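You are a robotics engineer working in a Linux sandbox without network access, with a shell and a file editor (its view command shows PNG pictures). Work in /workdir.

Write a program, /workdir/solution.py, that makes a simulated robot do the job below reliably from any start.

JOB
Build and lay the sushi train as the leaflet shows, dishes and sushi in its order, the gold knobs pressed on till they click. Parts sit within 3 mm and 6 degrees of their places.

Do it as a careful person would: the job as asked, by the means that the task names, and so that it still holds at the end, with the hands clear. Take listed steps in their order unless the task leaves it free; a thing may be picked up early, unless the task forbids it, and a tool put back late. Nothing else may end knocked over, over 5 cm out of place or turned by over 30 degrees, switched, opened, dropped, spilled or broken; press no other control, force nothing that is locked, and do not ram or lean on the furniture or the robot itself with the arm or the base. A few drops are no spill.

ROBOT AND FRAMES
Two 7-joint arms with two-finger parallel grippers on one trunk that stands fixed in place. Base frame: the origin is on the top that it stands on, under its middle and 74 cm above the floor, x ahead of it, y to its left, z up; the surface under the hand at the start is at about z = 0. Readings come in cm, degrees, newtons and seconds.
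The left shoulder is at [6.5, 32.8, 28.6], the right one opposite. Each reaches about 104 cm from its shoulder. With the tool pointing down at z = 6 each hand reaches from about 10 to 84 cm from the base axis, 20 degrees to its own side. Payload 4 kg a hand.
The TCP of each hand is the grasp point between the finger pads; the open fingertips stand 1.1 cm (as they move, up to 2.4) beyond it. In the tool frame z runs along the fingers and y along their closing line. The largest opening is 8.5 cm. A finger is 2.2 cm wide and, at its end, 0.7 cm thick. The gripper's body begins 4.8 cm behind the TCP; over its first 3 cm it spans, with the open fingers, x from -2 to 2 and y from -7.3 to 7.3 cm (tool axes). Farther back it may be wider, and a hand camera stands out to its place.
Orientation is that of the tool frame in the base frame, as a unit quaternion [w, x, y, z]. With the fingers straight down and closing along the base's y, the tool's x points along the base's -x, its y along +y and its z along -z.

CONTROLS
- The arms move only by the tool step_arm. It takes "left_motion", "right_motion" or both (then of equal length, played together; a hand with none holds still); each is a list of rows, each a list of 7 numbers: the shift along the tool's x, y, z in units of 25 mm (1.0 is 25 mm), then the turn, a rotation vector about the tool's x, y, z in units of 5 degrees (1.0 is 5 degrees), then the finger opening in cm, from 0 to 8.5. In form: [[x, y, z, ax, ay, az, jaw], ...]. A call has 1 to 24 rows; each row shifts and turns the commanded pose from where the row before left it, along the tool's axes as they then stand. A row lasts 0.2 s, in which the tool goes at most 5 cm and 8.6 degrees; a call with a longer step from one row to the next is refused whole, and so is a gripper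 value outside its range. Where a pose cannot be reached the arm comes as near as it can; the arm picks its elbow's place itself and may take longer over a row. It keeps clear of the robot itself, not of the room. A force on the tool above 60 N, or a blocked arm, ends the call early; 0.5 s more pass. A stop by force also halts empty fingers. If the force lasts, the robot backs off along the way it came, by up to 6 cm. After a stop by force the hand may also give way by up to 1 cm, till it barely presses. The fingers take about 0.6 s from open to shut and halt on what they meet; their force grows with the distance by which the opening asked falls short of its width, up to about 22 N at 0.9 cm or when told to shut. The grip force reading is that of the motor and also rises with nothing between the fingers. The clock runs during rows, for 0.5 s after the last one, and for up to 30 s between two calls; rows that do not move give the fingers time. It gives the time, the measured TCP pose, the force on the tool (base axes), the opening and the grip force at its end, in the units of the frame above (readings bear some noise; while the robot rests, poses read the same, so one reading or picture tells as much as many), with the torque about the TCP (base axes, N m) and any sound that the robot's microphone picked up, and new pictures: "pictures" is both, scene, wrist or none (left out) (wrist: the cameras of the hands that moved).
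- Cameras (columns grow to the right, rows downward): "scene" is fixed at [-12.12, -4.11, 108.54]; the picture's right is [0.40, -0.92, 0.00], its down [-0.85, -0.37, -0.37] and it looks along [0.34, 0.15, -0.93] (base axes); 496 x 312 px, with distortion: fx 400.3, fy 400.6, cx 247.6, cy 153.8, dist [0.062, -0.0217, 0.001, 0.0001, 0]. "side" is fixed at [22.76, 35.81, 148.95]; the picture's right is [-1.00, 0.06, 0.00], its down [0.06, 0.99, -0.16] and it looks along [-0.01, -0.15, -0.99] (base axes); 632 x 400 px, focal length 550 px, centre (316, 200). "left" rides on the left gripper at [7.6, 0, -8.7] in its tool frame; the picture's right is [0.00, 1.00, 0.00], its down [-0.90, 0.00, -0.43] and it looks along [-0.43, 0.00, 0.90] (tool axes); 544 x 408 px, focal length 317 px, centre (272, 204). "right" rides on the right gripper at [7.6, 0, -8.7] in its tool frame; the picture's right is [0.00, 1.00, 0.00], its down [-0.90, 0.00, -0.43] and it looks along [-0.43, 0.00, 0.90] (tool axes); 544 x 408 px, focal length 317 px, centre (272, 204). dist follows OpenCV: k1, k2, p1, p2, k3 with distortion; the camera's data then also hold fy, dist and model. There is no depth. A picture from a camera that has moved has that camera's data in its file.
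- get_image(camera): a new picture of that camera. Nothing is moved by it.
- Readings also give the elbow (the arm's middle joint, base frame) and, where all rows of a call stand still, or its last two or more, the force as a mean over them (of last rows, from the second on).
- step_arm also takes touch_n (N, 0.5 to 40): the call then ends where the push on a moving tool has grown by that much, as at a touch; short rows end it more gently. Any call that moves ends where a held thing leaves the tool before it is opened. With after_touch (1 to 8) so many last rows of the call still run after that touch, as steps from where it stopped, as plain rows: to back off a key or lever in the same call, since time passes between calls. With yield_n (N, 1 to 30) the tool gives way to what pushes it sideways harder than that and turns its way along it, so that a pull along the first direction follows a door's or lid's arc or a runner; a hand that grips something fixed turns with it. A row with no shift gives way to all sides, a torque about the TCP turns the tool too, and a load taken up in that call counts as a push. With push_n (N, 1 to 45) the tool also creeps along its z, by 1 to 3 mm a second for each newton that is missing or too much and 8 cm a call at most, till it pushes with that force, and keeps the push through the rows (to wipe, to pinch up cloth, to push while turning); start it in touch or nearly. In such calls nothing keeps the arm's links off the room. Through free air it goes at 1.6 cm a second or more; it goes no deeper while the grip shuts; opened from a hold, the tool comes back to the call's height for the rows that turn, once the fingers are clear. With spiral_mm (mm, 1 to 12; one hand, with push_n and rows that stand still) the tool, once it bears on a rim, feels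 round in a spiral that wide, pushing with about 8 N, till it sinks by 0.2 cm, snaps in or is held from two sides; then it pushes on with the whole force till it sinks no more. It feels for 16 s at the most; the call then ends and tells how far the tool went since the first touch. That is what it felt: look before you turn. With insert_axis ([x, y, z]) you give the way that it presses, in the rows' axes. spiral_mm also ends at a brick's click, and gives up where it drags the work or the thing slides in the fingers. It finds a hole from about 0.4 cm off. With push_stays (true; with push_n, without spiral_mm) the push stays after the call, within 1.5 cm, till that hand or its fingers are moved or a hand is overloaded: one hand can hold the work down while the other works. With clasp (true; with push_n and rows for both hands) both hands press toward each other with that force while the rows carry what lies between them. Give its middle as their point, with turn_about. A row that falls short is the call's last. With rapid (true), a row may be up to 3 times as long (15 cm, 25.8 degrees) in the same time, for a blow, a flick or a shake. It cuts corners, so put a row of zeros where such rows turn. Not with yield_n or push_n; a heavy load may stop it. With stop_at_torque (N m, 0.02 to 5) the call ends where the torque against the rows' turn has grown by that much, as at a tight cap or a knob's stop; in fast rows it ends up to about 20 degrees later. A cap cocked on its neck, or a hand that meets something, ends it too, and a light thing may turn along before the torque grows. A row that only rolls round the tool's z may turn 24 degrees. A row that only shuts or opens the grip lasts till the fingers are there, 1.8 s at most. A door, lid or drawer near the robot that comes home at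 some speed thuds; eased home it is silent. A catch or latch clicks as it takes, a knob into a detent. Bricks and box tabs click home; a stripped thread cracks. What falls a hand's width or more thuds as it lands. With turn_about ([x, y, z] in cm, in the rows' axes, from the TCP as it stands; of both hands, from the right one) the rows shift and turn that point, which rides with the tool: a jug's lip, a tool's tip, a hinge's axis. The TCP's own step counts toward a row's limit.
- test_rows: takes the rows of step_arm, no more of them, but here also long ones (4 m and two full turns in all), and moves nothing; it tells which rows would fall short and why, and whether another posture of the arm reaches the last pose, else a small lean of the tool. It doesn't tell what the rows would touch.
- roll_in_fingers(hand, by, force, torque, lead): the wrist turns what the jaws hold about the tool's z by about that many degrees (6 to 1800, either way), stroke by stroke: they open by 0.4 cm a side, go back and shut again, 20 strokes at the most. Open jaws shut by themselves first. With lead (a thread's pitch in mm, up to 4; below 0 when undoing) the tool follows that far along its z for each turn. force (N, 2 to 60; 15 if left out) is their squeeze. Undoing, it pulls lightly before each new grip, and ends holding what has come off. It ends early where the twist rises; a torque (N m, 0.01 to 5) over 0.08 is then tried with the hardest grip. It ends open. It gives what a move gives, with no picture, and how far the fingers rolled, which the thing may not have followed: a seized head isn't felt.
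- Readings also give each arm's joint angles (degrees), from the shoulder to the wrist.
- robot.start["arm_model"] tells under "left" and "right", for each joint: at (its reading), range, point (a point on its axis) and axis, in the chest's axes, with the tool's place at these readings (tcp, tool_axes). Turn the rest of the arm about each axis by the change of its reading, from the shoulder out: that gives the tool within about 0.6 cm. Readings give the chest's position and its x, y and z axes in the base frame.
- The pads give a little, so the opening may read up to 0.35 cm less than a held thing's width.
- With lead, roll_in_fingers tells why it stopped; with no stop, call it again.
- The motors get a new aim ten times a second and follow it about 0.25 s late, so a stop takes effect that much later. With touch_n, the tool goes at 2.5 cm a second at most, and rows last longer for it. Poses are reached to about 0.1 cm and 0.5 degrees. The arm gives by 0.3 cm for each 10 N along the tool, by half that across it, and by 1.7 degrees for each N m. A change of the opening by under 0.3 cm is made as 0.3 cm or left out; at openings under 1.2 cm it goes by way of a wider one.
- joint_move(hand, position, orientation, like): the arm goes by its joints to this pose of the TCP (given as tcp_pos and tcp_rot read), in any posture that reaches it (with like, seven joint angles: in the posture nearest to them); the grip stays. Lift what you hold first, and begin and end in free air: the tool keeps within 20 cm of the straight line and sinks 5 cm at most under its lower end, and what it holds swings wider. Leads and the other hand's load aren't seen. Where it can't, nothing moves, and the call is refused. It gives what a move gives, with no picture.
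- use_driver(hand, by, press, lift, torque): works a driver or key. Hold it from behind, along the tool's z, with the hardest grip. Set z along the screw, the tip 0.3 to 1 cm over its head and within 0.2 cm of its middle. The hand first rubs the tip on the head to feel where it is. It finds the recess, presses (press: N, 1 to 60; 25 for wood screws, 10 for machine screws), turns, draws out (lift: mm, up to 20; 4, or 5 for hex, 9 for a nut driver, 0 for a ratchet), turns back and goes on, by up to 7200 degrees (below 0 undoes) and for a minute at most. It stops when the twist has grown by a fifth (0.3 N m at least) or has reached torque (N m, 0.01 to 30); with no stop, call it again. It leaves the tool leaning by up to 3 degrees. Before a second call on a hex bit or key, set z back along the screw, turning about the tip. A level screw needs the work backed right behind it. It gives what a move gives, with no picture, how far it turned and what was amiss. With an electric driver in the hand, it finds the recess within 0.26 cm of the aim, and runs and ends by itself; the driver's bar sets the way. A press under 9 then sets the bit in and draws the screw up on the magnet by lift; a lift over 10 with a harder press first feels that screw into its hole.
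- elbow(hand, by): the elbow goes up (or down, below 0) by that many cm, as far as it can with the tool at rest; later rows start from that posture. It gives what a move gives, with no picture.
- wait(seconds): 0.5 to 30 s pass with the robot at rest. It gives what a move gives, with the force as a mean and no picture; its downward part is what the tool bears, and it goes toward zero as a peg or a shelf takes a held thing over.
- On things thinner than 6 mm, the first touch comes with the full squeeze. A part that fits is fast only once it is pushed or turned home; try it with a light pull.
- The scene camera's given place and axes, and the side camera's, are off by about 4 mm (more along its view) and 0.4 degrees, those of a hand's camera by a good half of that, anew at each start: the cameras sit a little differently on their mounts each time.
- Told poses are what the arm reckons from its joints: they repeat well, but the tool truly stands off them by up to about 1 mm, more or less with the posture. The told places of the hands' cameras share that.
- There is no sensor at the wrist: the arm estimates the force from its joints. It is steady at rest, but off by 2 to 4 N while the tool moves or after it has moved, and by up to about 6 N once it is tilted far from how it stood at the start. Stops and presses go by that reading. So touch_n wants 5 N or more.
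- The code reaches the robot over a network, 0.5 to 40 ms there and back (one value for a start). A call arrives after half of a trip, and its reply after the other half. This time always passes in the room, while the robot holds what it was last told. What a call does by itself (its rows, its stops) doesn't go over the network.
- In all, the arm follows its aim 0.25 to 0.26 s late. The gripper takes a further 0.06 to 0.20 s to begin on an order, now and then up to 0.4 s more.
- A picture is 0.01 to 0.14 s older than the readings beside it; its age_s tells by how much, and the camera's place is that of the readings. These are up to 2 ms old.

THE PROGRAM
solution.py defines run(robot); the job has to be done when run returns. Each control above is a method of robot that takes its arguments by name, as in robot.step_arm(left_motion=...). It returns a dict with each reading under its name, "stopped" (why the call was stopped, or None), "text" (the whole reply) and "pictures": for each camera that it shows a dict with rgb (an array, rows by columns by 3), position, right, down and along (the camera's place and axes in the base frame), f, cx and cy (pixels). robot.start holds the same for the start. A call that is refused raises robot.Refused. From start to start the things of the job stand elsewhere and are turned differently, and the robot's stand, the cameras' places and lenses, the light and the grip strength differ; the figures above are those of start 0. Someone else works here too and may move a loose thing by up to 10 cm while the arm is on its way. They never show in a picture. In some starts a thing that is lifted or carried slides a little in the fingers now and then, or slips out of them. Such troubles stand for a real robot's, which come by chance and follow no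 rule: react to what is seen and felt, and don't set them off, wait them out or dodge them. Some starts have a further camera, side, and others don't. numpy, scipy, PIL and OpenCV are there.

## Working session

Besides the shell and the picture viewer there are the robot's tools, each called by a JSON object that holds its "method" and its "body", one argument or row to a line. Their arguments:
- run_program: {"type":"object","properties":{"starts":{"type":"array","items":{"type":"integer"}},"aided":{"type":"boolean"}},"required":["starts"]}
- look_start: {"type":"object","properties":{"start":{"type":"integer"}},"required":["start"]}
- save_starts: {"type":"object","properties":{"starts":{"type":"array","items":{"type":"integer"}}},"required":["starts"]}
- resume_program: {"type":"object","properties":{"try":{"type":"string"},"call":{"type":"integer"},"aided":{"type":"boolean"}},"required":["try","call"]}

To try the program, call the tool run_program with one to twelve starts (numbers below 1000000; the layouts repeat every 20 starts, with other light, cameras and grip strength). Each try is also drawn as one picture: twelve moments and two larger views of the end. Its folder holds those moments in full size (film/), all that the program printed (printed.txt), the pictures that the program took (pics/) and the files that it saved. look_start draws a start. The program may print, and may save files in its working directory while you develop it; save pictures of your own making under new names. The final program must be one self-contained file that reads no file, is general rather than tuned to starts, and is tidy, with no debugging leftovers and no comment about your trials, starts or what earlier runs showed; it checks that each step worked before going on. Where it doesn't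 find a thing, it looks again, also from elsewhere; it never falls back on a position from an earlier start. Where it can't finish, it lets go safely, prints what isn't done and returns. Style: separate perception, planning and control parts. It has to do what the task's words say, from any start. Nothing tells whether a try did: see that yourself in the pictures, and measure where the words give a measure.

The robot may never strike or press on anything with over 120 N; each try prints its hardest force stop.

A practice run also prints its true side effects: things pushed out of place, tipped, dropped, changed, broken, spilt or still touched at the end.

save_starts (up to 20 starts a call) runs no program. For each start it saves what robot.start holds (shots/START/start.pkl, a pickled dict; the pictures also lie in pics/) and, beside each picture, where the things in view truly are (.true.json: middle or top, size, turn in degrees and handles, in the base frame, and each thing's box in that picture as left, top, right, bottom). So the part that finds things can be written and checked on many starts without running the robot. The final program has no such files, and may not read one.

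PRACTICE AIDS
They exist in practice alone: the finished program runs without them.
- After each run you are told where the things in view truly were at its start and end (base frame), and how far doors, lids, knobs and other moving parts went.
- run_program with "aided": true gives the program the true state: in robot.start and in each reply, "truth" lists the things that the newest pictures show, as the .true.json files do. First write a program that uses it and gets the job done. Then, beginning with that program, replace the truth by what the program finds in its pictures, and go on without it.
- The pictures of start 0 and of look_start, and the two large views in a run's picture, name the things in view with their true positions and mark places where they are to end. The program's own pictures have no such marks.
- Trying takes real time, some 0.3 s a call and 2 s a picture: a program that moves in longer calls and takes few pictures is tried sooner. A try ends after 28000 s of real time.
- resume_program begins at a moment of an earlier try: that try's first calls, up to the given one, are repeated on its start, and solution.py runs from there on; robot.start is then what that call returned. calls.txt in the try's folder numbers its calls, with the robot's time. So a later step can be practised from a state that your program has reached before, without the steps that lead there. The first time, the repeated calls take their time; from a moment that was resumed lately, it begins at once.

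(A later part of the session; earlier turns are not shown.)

```bash
cd /workdir && ls -la . src x && cat build.sh
```

```text
.:
total 132
drwxr-xr-x 10 agent agent  4096 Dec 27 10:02 .
drwxr-xr-x 22 root  root   4096 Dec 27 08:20 ..
-rw-r--r--  1 agent agent  4688 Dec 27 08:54 ba.py
-rwxr-xr-x  1 agent agent   240 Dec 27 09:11 build.sh
-rw-r--r--  1 agent agent  1147 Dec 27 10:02 dev.py
-rw-r--r--  1 agent agent  3426 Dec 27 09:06 fing.py
-rw-r--r--  1 agent agent  2324 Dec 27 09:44 mock.py
-rw-r--r--  1 agent agent   760 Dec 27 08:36 mont.py
drwxr-xr-x  2 agent agent  4096 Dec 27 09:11 old
drwxr-xr-x  2 agent agent  4096 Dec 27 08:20 pics
drwxr-xr-x 16 agent agent  4096 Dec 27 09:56 runs
drwxr-xr-x 42 agent agent  4096 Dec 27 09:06 shots
-rw-r--r--  1 agent agent 46597 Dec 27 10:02 solution.py
drwxr-xr-x  2 agent agent  4096 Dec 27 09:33 src
drwxr-xr-x  3 agent agent  4096 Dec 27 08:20 start0
-rw-r--r--  1 agent agent  1213 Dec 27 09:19 t1.py
-rw-r--r--  1 agent agent   868 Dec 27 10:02 t2.py
drwxr-xr-x  2 agent agent  4096 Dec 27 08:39 v
drwxr-xr-x  2 agent agent  4096 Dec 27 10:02 x

src:
total 68
drwxr-xr-x  2 agent agent  4096 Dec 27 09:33 .
drwxr-xr-x 10 agent agent  4096 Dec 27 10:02 ..
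-rw-r--r--  1 agent agent   543 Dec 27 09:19 00_head.py
-rw-r--r--  1 agent agent  4631 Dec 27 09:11 10_geometry.py
-rw-r--r--  1 agent agent  5348 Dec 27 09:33 20_robot_model.py
-rw-r--r--  1 agent agent  1966 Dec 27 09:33 30_site_model.py
-rw-r--r--  1 agent agent  2972 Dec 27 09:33 35_part_model.py
-rw-r--r--  1 agent agent  8658 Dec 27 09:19 40_views.py
-rw-r--r--  1 agent agent 13635 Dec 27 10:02 60_planning.py
-rw-r--r--  1 agent agent  2756 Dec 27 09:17 70_control.py

x:
total 36
drwxr-xr-x  2 agent agent 4096 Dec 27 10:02 .
drwxr-xr-x 10 agent agent 4096 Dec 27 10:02 ..
-rw-r--r--  1 agent agent 3924 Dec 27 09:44 common.py
-rw-r--r--  1 agent agent 1585 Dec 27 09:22 e1.py
-rw-r--r--  1 agent agent 1640 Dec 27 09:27 e2.py
-rw-r--r--  1 agent agent 2423 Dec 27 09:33 e3.py
-rw-r--r--  1 agent agent 3076 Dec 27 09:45 e4.py
-rw-r--r--  1 agent agent 1649 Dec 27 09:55 e5.py
-rw-r--r--  1 agent agent 2146 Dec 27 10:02 e6.py
#!/bin/bash
cd /workdir; python3 - "$@" <<'P'
import glob,sys
files=sorted(glob.glob('src/[0-9]*.py'))+sys.argv[1:]
open('solution.py','w').write('\n\n\n'.join(open(f).read().strip('\n') for f in files)+'\n')
P
python3 -c "import solution"
```

```bash
cd /workdir && cat src/00_head.py src/10_geometry.py src/20_robot_model.py src/30_site_model.py src/35_part_model.py
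```

```text
"""Build and lay the sushi train as its leaflet shows.

Lengths are in cm and angles in degrees; a pose is a 4 x 4 matrix in the robot's base frame.
The parts of this file: geometry, models, perception, planning, control and the job itself.
"""
from collections import namedtuple
from copy import copy
from functools import lru_cache
from itertools import product

import cv2
import numpy as np
from scipy.spatial.transform import Rotation


class Setback(Exception):
    """A step did not work out; it may be tried again after a new look."""
# ======================================================================================
# Geometry
# ======================================================================================

EX, EY, EZ = np.eye(3)


def unit(vector):
    vector = np.asarray(vector, float)
    return vector / np.maximum(np.linalg.norm(vector, axis=-1, keepdims=True), 1e-12)


def shift(x=0.0, y=0.0, z=0.0):
    """Pose(s) of a pure translation."""
    x, y, z = np.broadcast_arrays(x, y, z)
    pose = np.zeros(x.shape + (4, 4)) + np.eye(4)
    pose[..., :3, 3] = np.stack([x, y, z], -1)
    return pose


def spin(vector):
    """Pose(s) of a pure rotation by a rotation vector."""
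    vector = np.asarray(vector, float)
    pose = np.zeros(vector.shape[:-1] + (4, 4)) + np.eye(4)
    matrices = Rotation.from_rotvec(np.radians(vector.reshape(-1, 3))).as_matrix()
    pose[..., :3, :3] = matrices.reshape(vector.shape[:-1] + (3, 3))
    return pose


def turn(axis, angle):
    """Pose(s) of a rotation about the x, y or z axis."""
    angle = np.radians(angle)
    i, j = {'x': (1, 2), 'y': (2, 0), 'z': (0, 1)}[axis]
    pose = np.zeros(np.shape(angle) + (4, 4)) + np.eye(4)
    pose[..., i, i] = pose[..., j, j] = np.cos(angle)
    pose[..., j, i], pose[..., i, j] = np.sin(angle), -np.sin(angle)
    return pose


def inverse(pose):
    return np.linalg.inv(pose)


def origin(pose):
    return pose[..., :3, 3]


def moved_to(pose, point):
    pose = pose.copy()
    pose[..., :3, 3] = point
    return pose


def raised(pose, height):
    return shift(z=height) @ pose


def apply(pose, points):
    """Points (n x 3, or a single one) carried by the pose(s)."""
    points = np.asarray(points, float)
    if points.ndim == 1:
        return pose[..., :3, :3] @ points + origin(pose)
    return points @ np.swapaxes(pose[..., :3, :3], -1, -2) + origin(pose)[..., None, :]


def rotation_between(start, end):
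    """Rotation vector, in the axes of start, that turns start into end."""
    return np.degrees(Rotation.from_matrix(start[:3, :3].T @ end[:3, :3]).as_rotvec())


def distance(first, second):
    return np.linalg.norm(origin(first) - origin(second), axis=-1)


def tilt_of(pose):
    return np.degrees(np.arccos(np.clip(pose[..., 2, 2], -1, 1)))


def heading_of(vector):
    return np.degrees(np.arctan2(vector[..., 1], vector[..., 0]))


def wrap(angle, period=360.0):
    return (angle + period / 2) % period - period / 2


def circle(radius, height, count=32, centre=(0.0, 0.0)):
    angles = np.arange(count) * 2 * np.pi / count
    return np.stack([centre[0] + radius * np.cos(angles), centre[1] + radius * np.sin(angles),
                     np.full(count, float(height))], 1)


Solid = namedtuple('Solid', 'pose half radius')
Solid.__doc__ = """A box with these half sizes, grown by a radius in its x-y plane."""


def box(pose, half_x, half_y, half_z):
    return Solid(pose, np.array([half_x, half_y, half_z], float), 0.0)


def cylinder(x, y, radius, bottom, top, half_y=0.0):
    """An upright cylinder, or with half_y an oval prism."""
    return Solid(shift(x, y, (bottom + top) / 2), np.array([0, half_y, (top - bottom) / 2]), radius)


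def placed(pose, solids):
    return [solid._replace(pose=pose @ solid.pose) for solid in solids]


def solid_corners(solid):
    """Points whose convex hull is the solid."""
    corners = np.unique(np.array(list(product((-1, 1), repeat=3))) * solid.half, axis=0)
    if solid.radius:
        corners = (corners[:, None] + circle(solid.radius, 0, 24)).reshape(-1, 3)
    return apply(solid.pose, corners)


def solid_distance(solid, points):
    """Signed distance of points from the solid."""
    local = np.abs((points - origin(solid.pose)) @ solid.pose[:3, :3]) - solid.half
    x, y, z = local[..., 0], local[..., 1], local[..., 2]
    side = np.hypot(np.maximum(x, 0), np.maximum(y, 0)) + np.minimum(np.maximum(x, y), 0) - solid.radius
    return np.hypot(np.maximum(side, 0), np.maximum(z, 0)) + np.minimum(np.maximum(side, z), 0)


def clearance(solids, centres, radii=0.0, horizon=6.0):
    """Least gap, up to the horizon, between the solids and each set of spheres (... x n x 3)."""
    gap = np.full(centres.shape[:-2], horizon)
    flat = centres.reshape(-1, 3)
    low, high = flat.min(0), flat.max(0)
    reach = np.max(radii) + horizon
    for solid in solids:
        extent = np.abs(solid.pose[:3, :3]) @ (solid.half + [solid.radius, solid.radius, 0]) + reach
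        if (origin(solid.pose) - extent < high).all() and (origin(solid.pose) + extent > low).all():
            gap = np.minimum(gap, (solid_distance(solid, centres) - radii).min(-1))
    return gap
# ======================================================================================
# Models: the robot
# ======================================================================================

HANDS = ('left', 'right')
SIDE = {'left': 1, 'right': -1}
UPPER_ARM, FOREARM, WRIST_TO_TCP = 42.08, 31.43, 30.95
JOINT_LOW = np.array([-170, -120, -170, 12, -168, -112, -167])
JOINT_HIGH = np.array([170, 120, 170, 142.5, 168, 112, 167])
DOWN = turn('y', 180)
OPEN = 8.5
PAD_HALF_WIDTH, PAD_LENGTH, PAD_THICKNESS, PAD_CORNER = 1.09, 3.73, 0.65, 0.48
CAMERA_MOUNT = shift(7.56, 0, -8.65) @ turn('y', -25.5) @ turn('z', 90)
TRUNK = [cylinder(0, 0, 6.0, 0, 11), box(shift(-2.5, 0, 10), 10.5, 3.4, 2.5),
         box(shift(-13, 0, 60) @ turn('y', -15), 3.5, 3.5, 52),
         cylinder(6, 33, 6.0, 0, 33), cylinder(6, -33, 6.0, 0, 33)]


def shoulder(hand):
    return np.array([6.0, 33.0 * SIDE[hand], 28.59])


def fingertip(opening):
    """How far the fingertips stand beyond the TCP."""
    return np.sqrt(5.75 ** 2 - (opening / 2 - 0.55) ** 2) - 3.3


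@lru_cache(maxsize=None)
def finger_spheres(opening):
    """Rows of x, y, z and radius that cover the fingers and their links, in the tool frame."""
    tip, inner = fingertip(opening), opening / 2
    rows = [(x, inner + y, tip, 0.0) for x in (-1.1, 0, 1.1) for y in (0, 0.7)]
    rows += [(x, inner + 0.35, tip - z, 0.36) for x in (-0.75, 0, 0.75) for z in (0.37, 1.0, 1.7, 2.4, 3.2)]
    rows += [(0, inner + 0.7, tip - z, 0.65) for z in (1.7, 2.6, 3.5)]
    rows += [(x, inner + y, tip - z, 0.8) for x in (-1.15, 0, 1.15) for y, z in ((0.8, 4.45), (2.5, 5.1))]
    knuckle = np.array([5.5 + 0.085 * opening, -6.35 - 0.28 * opening])
    rows += [(x, y, z, 1.1) for x in (-0.9, 0.9) for y, z in (knuckle, (knuckle + [inner + 2.5, tip - 5.1]) / 2)]
    rows += [(x, (inner + 2.6) / 2, (tip - 12.2) / 2, 0.7) for x in (-1.3, 0, 1.3)]
    rows = np.array(rows)
    return np.vstack([rows, rows * [1, -1, 1, 1]])


def finger_solids(opening):
    """Boxes round the pads and the links behind them, as far as the hand's camera sees those."""
    tip, inner = fingertip(opening), opening / 2
    return [box(shift(0, s * (inner + y), tip - z), *half) for s in (-1, 1) for y, z, half in (
        (0.35, 1.87, (1.1, 0.36, 1.87)), (0.9, 2.6, (0.75, 0.4, 1.5)), (2.0, 5.3, (1.9, 2.3, 1.6)))]


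HAND_BODY = np.array(
    [(x, y, -8.3, 2.0) for x in (-1.3, 1.3) for y in (-2.3, 0, 2.3)]
    + [(0, 0, -11.5, 4.0)] + [(0, 0, z, 4.7) for z in (-16, -20, -24, -28, -31)]
    + [(8.1 + x, y, -9.8 + x * 0.48, 1.55) for x in (-0.9, 0.9) for y in (-1, 1)]
    + [(5.8, 0, -12.2, 1.6)] + [(6, y, -18, 2.6) for y in (-2.3, 0, 2.3)])


def hand_spheres(opening):
    return np.vstack([finger_spheres(round(float(opening), 1)), HAND_BODY])


def forward_kinematics(hand, joints):
    """Elbow, wrist and tool pose for joint angles (... x 7)."""
    q = np.moveaxis(np.asarray(joints, float), -1, 0)
    s = SIDE[hand]
    elbow = shift(*shoulder(hand)) @ turn('z', -s * q[0]) @ turn('y', q[1]) @ shift(z=UPPER_ARM)
    wrist = elbow @ turn('z', s * q[2]) @ turn('y', q[3]) @ shift(z=FOREARM)
    tool = wrist @ turn('z', s * q[4]) @ turn('y', q[5]) @ turn('z', s * q[6] + 180) @ shift(z=WRIST_TO_TCP)
    return origin(elbow), origin(wrist), tool


def zyz_angles(rotation, sign):
    middle = sign * np.arccos(np.clip(rotation[..., 2, 2], -1, 1))
    first = np.arctan2(sign * rotation[..., 1, 2], sign * rotation[..., 0, 2])
    last = np.arctan2(sign * rotation[..., 2, 1], -sign * rotation[..., 2, 0])
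    return np.degrees([first, middle, last])


def inverse_kinematics(hand, tool, swivel):
    """Joint angles for tool pose(s), the elbow swung from its highest place by swivel; NaN if out of reach."""
    s = SIDE[hand]
    span = apply(tool, [0, 0, -WRIST_TO_TCP]) - shoulder(hand)
    length = np.linalg.norm(span, axis=-1, keepdims=True)
    cosine = (length[..., 0] ** 2 - UPPER_ARM ** 2 - FOREARM ** 2) / (2 * UPPER_ARM * FOREARM)
    bend = np.degrees(np.arccos(np.clip(cosine, -0.999, 0.999)))
    line = span / length
    up = unit(EZ - line[..., 2:] * line)
    along = np.clip((length ** 2 + UPPER_ARM ** 2 - FOREARM ** 2) / (2 * length), -UPPER_ARM + 1, UPPER_ARM - 1e-3)
    angle = np.radians(swivel + 0.01)[..., None]
    elbow = along * line + np.sqrt(UPPER_ARM ** 2 - along ** 2) * (
        np.cos(angle) * up + np.sin(angle) * np.cross(line, up))
    z_axis = unit(elbow)
    y_axis = unit(np.cross(z_axis, span - elbow))
    upper = np.stack([np.cross(y_axis, z_axis), y_axis, z_axis], -1)
    a = zyz_angles(upper, np.where(upper[..., 2, 0] <= 0, 1, -1))
    lower = upper @ turn('y', bend)[..., :3, :3]
    b = zyz_angles(np.swapaxes(lower, -1, -2) @ (tool @ turn('z', 180))[..., :3, :3], 1)
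    joints = np.stack(np.broadcast_arrays(-s * a[0], a[1], s * a[2], bend, s * b[0], b[1], s * b[2]), -1)
    joints[((joints < JOINT_LOW) | (joints > JOINT_HIGH)).any(-1)] = np.nan
    return joints


def limb_centres(hand, elbow, wrist):
    """Centres of spheres, 5 cm in radius, along the upper arm and the forearm."""
    steps = np.array([0.25, 0.45, 0.65, 0.85, 1.0])[:, None]
    elbow, wrist = elbow[..., None, :], wrist[..., None, :]
    return np.concatenate([shoulder(hand) + steps * (elbow - shoulder(hand)),
                           elbow + steps[:-1] * (wrist - elbow)], -2)
# ======================================================================================
# Models: the work place (in the frame of the green board) and the belt base (in its own)
# ======================================================================================

BOARD_HALF, BOARD_TOP = np.array([15.0, 39.0]), 1.7
BASE_RADIUS, BASE_HALF_LENGTH = 7.4, 7.5
DECK_TOP, BELT_TOP, SEAT_TOP, SOCKET_TOP = 5.7, 6.22, 6.5, 7.5
BELT_RADIUS, POST_Y = 5.2, 7.8
HOLDERS = ((3.0, 28.3), (3.0, 34.5))
PEGS = ((-3.6, 28.3), (-3.6, 34.5), (10.5, 19.8), (10.5, 35.3))
SEATS = ((0.0, 12.7), (-5.2, 6.0), (-5.2, 0.0), (-5.2, -6.0), (0.0, -12.7))
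LEAFLET_SIZE, LEAFLET_SLOPE = (29.7, 42.0), 60.0

TABLE = box(shift(0, 0, -5), 100, 150, 5)
BOARD = box(shift(0, 0, BOARD_TOP / 2), *BOARD_HALF, BOARD_TOP / 2)
WALLS = [box(shift(0, -79, 50), 100, 10, 100), box(shift(52, 0, 50), 10, 150, 100),
         box(shift(38.2, 0, 111.5), 30, 150, 50)]
BOARD_FITTINGS = ([cylinder(x, y, 1.05, BOARD_TOP, 3.6) for x, y in HOLDERS]
                  + [cylinder(x, y, 0.45, BOARD_TOP, 3.1) for x, y in PEGS]
                  + [box(shift(0, y, 2.7), 2.5, 0.55, 1) for y in (-15.5, 15.5)]
                  + [box(shift(x, 0, 2.7), 0.55, 2.5, 1) for x in (-8, 8)])
BASE_SOLIDS = ([cylinder(0, 0, BASE_RADIUS, BOARD_TOP, DECK_TOP, BASE_HALF_LENGTH)]
               + [box(shift(x, 0, 5.95), 1.65, 11.5, 0.28) for x in (-BELT_RADIUS, BELT_RADIUS)]
               + [box(shift(0, y, 5.95), 4.5, 2.0, 0.28) for y in (-12.4, 12.4)]
               + [cylinder(0, y, 1.0, DECK_TOP, SOCKET_TOP) for y in (-POST_Y, POST_Y)]
               + [cylinder(x, y, 1.6, BELT_TOP, SEAT_TOP) for x, y in SEATS]
               + [cylinder(0, 0, 1.42, DECK_TOP, 6.1)])


def leaflet_solid(foot):
    """The leaflet and its stand, from the pose of the middle of its lower edge."""
    height, width = LEAFLET_SIZE
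    return box(foot @ turn('y', -LEAFLET_SLOPE) @ shift(height / 2, 0, -5), height / 2, width / 2, 5)
# ======================================================================================
# Models: the parts. A part's frame lies at its middle, z up, x along its length.
# ======================================================================================

Skin = namedtuple('Skin', 'points normals areas colours')
Grip = namedtuple('Grip', 'point width azimuths depths pitches')
Grip.__doc__ = """A point between the pads, how far behind the fingertips, and the ways to come at it."""
Kind = namedtuple('Kind', 'name height skin solids grips period flips')
Kind.__doc__ = """period: the turn about z that leaves it the same (0: any); flips: either end may be up."""

ALL_ROUND = tuple(range(0, 360, 15))
PITCHES = (0, -10, 10, -20, 20, -30, 30, -40, 40, -50, 50, -60, 60)


def upright_solid(radius, height):
    return [cylinder(0, 0, radius, -height / 2, height / 2)]


FLASK = Kind('flask', 3.6, None, upright_solid(1.0, 3.6),
             [Grip((0, 0, -0.3), 2.0, ALL_ROUND, (0.7,), PITCHES)], 0, False)
POST = Kind('post', 10.8, None, upright_solid(0.5, 10.8),
            [Grip((0, 0, 2.0), 1.0, ALL_ROUND, (1.6,), PITCHES)], 0, False)
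SLEEVE = Kind('sleeve', 3.0, None, upright_solid(0.9, 3.0),
              [Grip((0, 0, 0.8), 1.8, ALL_ROUND, (0.6,), PITCHES)], 0, True)
SIGN = Kind('sign', 4.6, None,
            [box(shift(), 7.0, 0.35, 2.3)] + [cylinder(x, 0, 0.8, -2.3, 2.3) for x in (-POST_Y, POST_Y)],
            [Grip((0, 0, 0.7), 0.7, (0, 180), (1.4,), PITCHES)], 180, False)
KNOB = Kind('knob', 2.3, None, upright_solid(0.95, 2.3),
            [Grip((0, 0, 0.0), 1.9, ALL_ROUND, (0.7,), PITCHES)], 0, False)
DISH = Kind('dish', 1.3, None, upright_solid(1.8, 1.3),
            [Grip((0, 0, 0.2), 3.6, ALL_ROUND, (0.4,), PITCHES)], 0, False)
ROLL = Kind('roll', 1.5, None, upright_solid(0.9, 1.5),
            [Grip((0, 0, 0.45), 1.8, ALL_ROUND, (0.35,), PITCHES)], 0, True)
NIGIRI = Kind('nigiri', 1.6, None, [box(shift(), 1.15, 0.65, 0.8)],
              [Grip((0, 0, 0.5), 1.3, (0, 180), (0.35,), PITCHES),
               Grip((0, 0, 0.5), 2.3, (90, 270), (0.35,), PITCHES)], 180, False)


class Part:
    """One part of the kit and what is known about it."""

    def __init__(self, name, kind, pose=None):
        self.name, self.kind, self.pose = name, kind, pose

    def solids(self):
        return [] if self.pose is None else placed(self.pose, self.kind.solids)


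class Scene:
    """Where things are believed to be."""

    def __init__(self):
        self.board = self.base = self.leaflet = None
        self.parts = []

    def room(self):
        return placed(self.board, WALLS) + [leaflet_solid(self.leaflet)]

    def ground(self):
        return placed(self.board, [TABLE, BOARD])

    def fixtures(self):
        return placed(self.board, BOARD_FITTINGS) + placed(self.base, BASE_SOLIDS)

    def things(self, without=None):
        return self.fixtures() + [s for part in self.parts if part is not without for s in part.solids()]
```

```bash
cd /workdir && cat src/40_views.py src/70_control.py
```

```text
# ======================================================================================
# Perception: pictures, and outlines fitted to their edges
# ======================================================================================

Outline = namedtuple('Outline', 'points tangents normals mixes')
Outline.__doc__ = """Points on edges; along each normal the mix of log red, green and blue falls."""

BRIGHTER, BLUER = np.array([1, 1, 1]) / 3, np.array([0, 0, 1.0])


def sample(image, pixels):
    """Values of an image at pixel coordinates (... x 2)."""
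    flat = (pixels.reshape(-1, 2) - 0.5).astype(np.float32)
    grid = np.resize(flat, (len(flat) // 1024 + 1, 1024, 2))
    values = cv2.remap(image, grid, None, cv2.INTER_LINEAR, borderMode=cv2.BORDER_CONSTANT)
    return values.reshape(-1, *image.shape[2:])[:len(flat)].reshape(pixels.shape[:-1] + image.shape[2:])


class View:
    """A picture from a hand's camera, with the tool's pose and opening at that moment."""

    def __init__(self, picture, hand, position, opening, mount):
        axes = np.stack([picture['right'], picture['down'], picture['along']], 1)
        told = spin(Rotation.from_matrix(axes).as_rotvec(degrees=True))
        self.hand, self.opening = hand, opening
        self.tool = moved_to(told @ inverse(CAMERA_MOUNT), position)
        self.camera = self.tool @ mount
        self.focal, self.centre = picture['f'], np.array([picture['cx'], picture['cy']])
        self.image = cv2.GaussianBlur(picture['rgb'].astype(np.float32) / 255, (0, 0), 0.7)
        self.size = np.array(self.image.shape[1::-1])

    def project(self, points):
        local = (points - origin(self.camera)) @ self.camera[:3, :3]
        return self.centre + self.focal * local[..., :2] / np.maximum(local[..., 2:], 0.5)

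    def rays(self, pixels):
        slopes = (pixels - self.centre) / self.focal
        return np.concatenate([slopes, np.ones_like(slopes[..., :1])], -1) @ self.camera[:3, :3].T

    def on_level(self, pixels, height):
        """The points at a height that the pixels show."""
        rays = self.rays(pixels)
        return origin(self.camera) + rays * ((height - self.camera[2, 3]) / np.minimum(rays[..., 2], -0.02))[..., None]

    def silhouettes(self, solids, margin=0):
        """A mask of the pixels that the solids cover."""
        mask = np.zeros(self.image.shape[:2], np.uint8)
        for solid in solids:
            corners = solid_corners(solid)
            corners = corners[(corners - origin(self.camera)) @ self.camera[:3, 2] > 1]
            if len(corners) > 2:
                cv2.fillConvexPoly(mask, cv2.convexHull(np.int32(self.project(corners) * 8 - 4)), 1, cv2.LINE_8, 3)
        return cv2.dilate(mask, np.ones((2 * margin + 1,) * 2, np.uint8)) > 0

    def fingers(self, margin=2):
        return self.silhouettes(placed(self.tool, finger_solids(self.opening)), margin)


def joined(outlines):
    return Outline(*map(np.concatenate, zip(*outlines)))


def line_outline(start, end, count, normal, mix):
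    points = np.linspace(start, end, count)
    return Outline(points, *(np.tile(row, (count, 1)) for row in (unit(points[-1] - points[0]), normal, mix)))


def ring_outline(radius, height, mix, centre=(0, 0), count=24):
    normals = circle(1, 0, count)
    return Outline(circle(radius, height, count, centre), np.cross(EZ, normals), normals, np.tile(mix, (count, 1)))


def find_edges(view, outline, pose, reach, hidden):
    """For each outline point in plain sight: its index, the pixel of its edge and the edge's normal."""
    points = apply(pose, outline.points)
    pixels = view.project(points)
    along = unit(view.project(points + 0.01 * outline.tangents @ pose[:3, :3].T) - pixels)
    across = along[:, ::-1] * [1, -1]
    outward = view.project(points + 0.01 * outline.normals @ pose[:3, :3].T) - pixels
    across *= np.sign((outward * across).sum(1))[:, None]
    steps = np.arange(-reach - 0.5, reach + 0.6, 0.25)
    probes = pixels[:, None] + steps[:, None] * across[:, None]
    values = (sample(view.image, probes) * outline.mixes[:, None]).sum(-1)
    falls = (values[:, :-2] - values[:, 2:]) * 2
    peak = falls[:, 1:-1].argmax(1) + 1
    before, top, after = (falls[np.arange(len(peak)), peak + k] for k in (-1, 0, 1))
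    offsets = steps[peak + 1] + 0.125 * np.clip((before - after) / (before - 2 * top + after - 1e-9), -1, 1)
    plain = sample((~hidden).astype(np.float32), probes).min(1) > 0.99
    index = np.flatnonzero(plain & (top > 0.008) & (top >= before) & (top >= after))
    return index, (pixels + offsets[:, None] * across)[index], across[index]


def nudge(change):
    return shift(*np.moveaxis(change[..., :3], -1, 0)) @ spin(change[..., 3:])


def fit_outline(sights, pose, spread, reaches):
    """The pose that lays outlines on the edges of views, and how many of their points then lie on an edge.

    sights: triples of a view, an outline and a mask of hidden pixels; spread: how far the pose may be
    off in its own three shifts and three turns; reaches: how many pixels each round searches.
    """
    change, spread = np.zeros(6), np.maximum(spread, 1e-4)
    for reach in reaches:
        edges = [find_edges(view, outline, pose @ nudge(change), reach, hidden) for view, outline, hidden in sights]
        for _ in range(3):
            trials = pose @ nudge(change + np.eye(7, 6, -1) * 1e-3)
            misses = np.hstack([((view.project(apply(trials, outline.points[index])) - pixels) * across).sum(-1)
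                                for (view, outline, _), (index, pixels, across) in zip(sights, edges)])
            slopes = (misses[1:] - misses[0]) * 1e3
            weighted = slopes / (1 + (misses[0] / (reach / 4)) ** 2) / 0.4 ** 2
            change -= np.linalg.solve(weighted @ slopes.T + np.diag(spread ** -2.0),
                                      weighted @ misses[0] + change / spread ** 2)
    return pose @ nudge(change), int((np.abs(misses[0]) < 0.7).sum())


def pad_outline(opening):
    """The edges of the dark pads as the hand's own camera sees them, in the tool frame."""
    tip, inner, x = fingertip(opening) + 0.04, opening / 2 + 0.01, PAD_HALF_WIDTH
    slope = np.arctan2(CAMERA_MOUNT[0, 3] - x, tip - CAMERA_MOUNT[2, 3])
    nose = np.array([x, 0, tip]) + PAD_CORNER * np.array([np.cos(slope) - 1, 0, np.sin(slope) - 1])
    lines = []
    for s in (-1, 1):
        y, back = s * inner, s * (inner + PAD_THICKNESS)
        lines += [(nose + [0, y + 0.2 * s, 0], nose + [0, y + 0.5 * s, 0], 4, EZ),
                  ((-0.6, y, tip), (0.6, y, tip), 7, -s * EY),
                  ((-x, y, tip - 0.6), (-x, y, tip - 3.3), 12, -s * EY),
                  ((x, back, tip - 0.4), (x, back, tip - 0.8), 3, s * EY),
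                  ((x, y + 0.22 * s, tip - PAD_LENGTH), (x, y + 0.5 * s, tip - PAD_LENGTH), 4, EZ)]
    return joined(line_outline(*line, -BRIGHTER) for line in lines)


def calibrate_camera(views):
    """The camera's pose on its hand, from how the pads appear in views made with the nominal mount."""
    sights, back = [], inverse(CAMERA_MOUNT)
    for view in views:
        points, tangents, normals, mixes = pad_outline(view.opening)
        view = copy(view)
        view.camera = np.eye(4)
        outline = Outline(apply(back, points), tangents @ back[:3, :3].T, normals @ back[:3, :3].T, mixes)
        sights.append((view, outline, np.zeros(view.image.shape[:2], bool)))
    pose, count = fit_outline(sights, np.eye(4), [0.2, 0.2, 0.3, 0.2, 0.2, 0.2], (14, 10, 6, 4, 3, 2, 2))
    if count < 0.45 * sum(len(outline.points) for _, outline, _ in sights):
        raise Setback('the fingers are not seen where they should be')
    return CAMERA_MOUNT @ inverse(pose)


@lru_cache(maxsize=None)
def belt_outline():
    """The edges of the white slats and of the sockets, in the base's frame."""
    slats = [(np.array([s * BELT_RADIUS, k - 7.5, BELT_TOP]), s * EX) for s in (-1, 1) for k in range(16)]
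    slats += [(np.array([0, np.sign(way[1]) * BASE_HALF_LENGTH, BELT_TOP]) + BELT_RADIUS * way, way)
              for way in circle(1, 0, 32) if abs(way[1]) > 0.1]
    lines = []
    for middle, way in slats:
        if np.linalg.norm(middle[:2] - SEATS, axis=1).min() > 2.1:
            side = np.cross(EZ, way)
            for s in (-1, 1):
                flank, end = middle + 0.31 * s * side, middle + 1.6 * s * way
                lines += [line_outline(flank - 0.4 * way, flank + 1.1 * way, 4, s * side, BRIGHTER),
                          line_outline(end - 0.12 * side, end + 0.12 * side, 2, s * way, BLUER)]
    return joined(lines + [ring_outline(0.54, SOCKET_TOP, -BRIGHTER, (0, y)) for y in (-POST_Y, POST_Y)])
# ======================================================================================
# Control: moving the arms and the grippers
# ======================================================================================

class Arms:
    """Commands to the robot, and its latest readings."""

    def __init__(self, robot):
        self.robot, self.reply = robot, dict(robot.start)
        self.jaw = {hand: OPEN for hand in HANDS}

    def call(self, control, **arguments):
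        try:
            self.reply.update(getattr(self.robot, control)(**arguments))
        except self.robot.Refused as refusal:
            raise Setback(f'{control} was refused: {refusal}')
        return self.reply['stopped']

    def tool(self, hand):
        w, x, y, z = self.reply[hand + '_tcp_rot']
        return shift(*self.reply[hand + '_tcp_pos']) @ spin(Rotation.from_quat([x, y, z, w]).as_rotvec(degrees=True))

    def joints(self, hand):
        return np.array(self.reply[hand + '_joint angles'], float)

    def width(self, hand):
        return self.reply[hand + '_grip_width']

    def force(self, hand):
        return np.array(self.reply[hand + '_contact_force'], float)

    def play(self, hand, rows, **options):
        """Send rows of a shift and a turn in the tool's axes; tells why they were stopped, if they were."""
        rows = [[*map(float, np.r_[row[:3] / 2.5, row[3:] / 5]), float(self.jaw[hand])] for row in np.array(rows)]
        return self.call('step_arm', **{hand + '_motion': rows}, **options)

    def rows_to(self, hand, goal, step):
        start = self.tool(hand)
        way, twist = origin(goal) - origin(start), rotation_between(start, goal)
        count = int(np.clip(np.ceil(max(np.linalg.norm(way) / step, np.linalg.norm(twist) / 7)), 1, 23))
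        return [np.r_[way @ (start @ spin(twist * k / count))[:3, :3], twist] / count for k in range(count)]

    def glide(self, hand, goal, step=2.5, **options):
        """Move the tool along a straight line."""
        return self.play(hand, self.rows_to(hand, goal, step) + [np.zeros(6)], **options)

    def pause(self, hand, rows=1, **options):
        return self.play(hand, np.zeros((rows, 6)), **options)

    def swing(self, stance):
        """Move by the joints into a stance."""
        x, y, z, w = Rotation.from_matrix(stance.tool[:3, :3]).as_quat().tolist()
        if self.call('joint_move', hand=stance.hand, position=origin(stance.tool).tolist(),
                     orientation=[w, x, y, z], like=stance.joints.tolist()):
            raise Setback(f'the {stance.hand} arm was stopped: {self.reply["stopped"]}')

    def set_jaw(self, hand, opening, **options):
        self.jaw[hand] = float(np.clip(opening, 0, OPEN))
        self.pause(hand, 2, **options)
```

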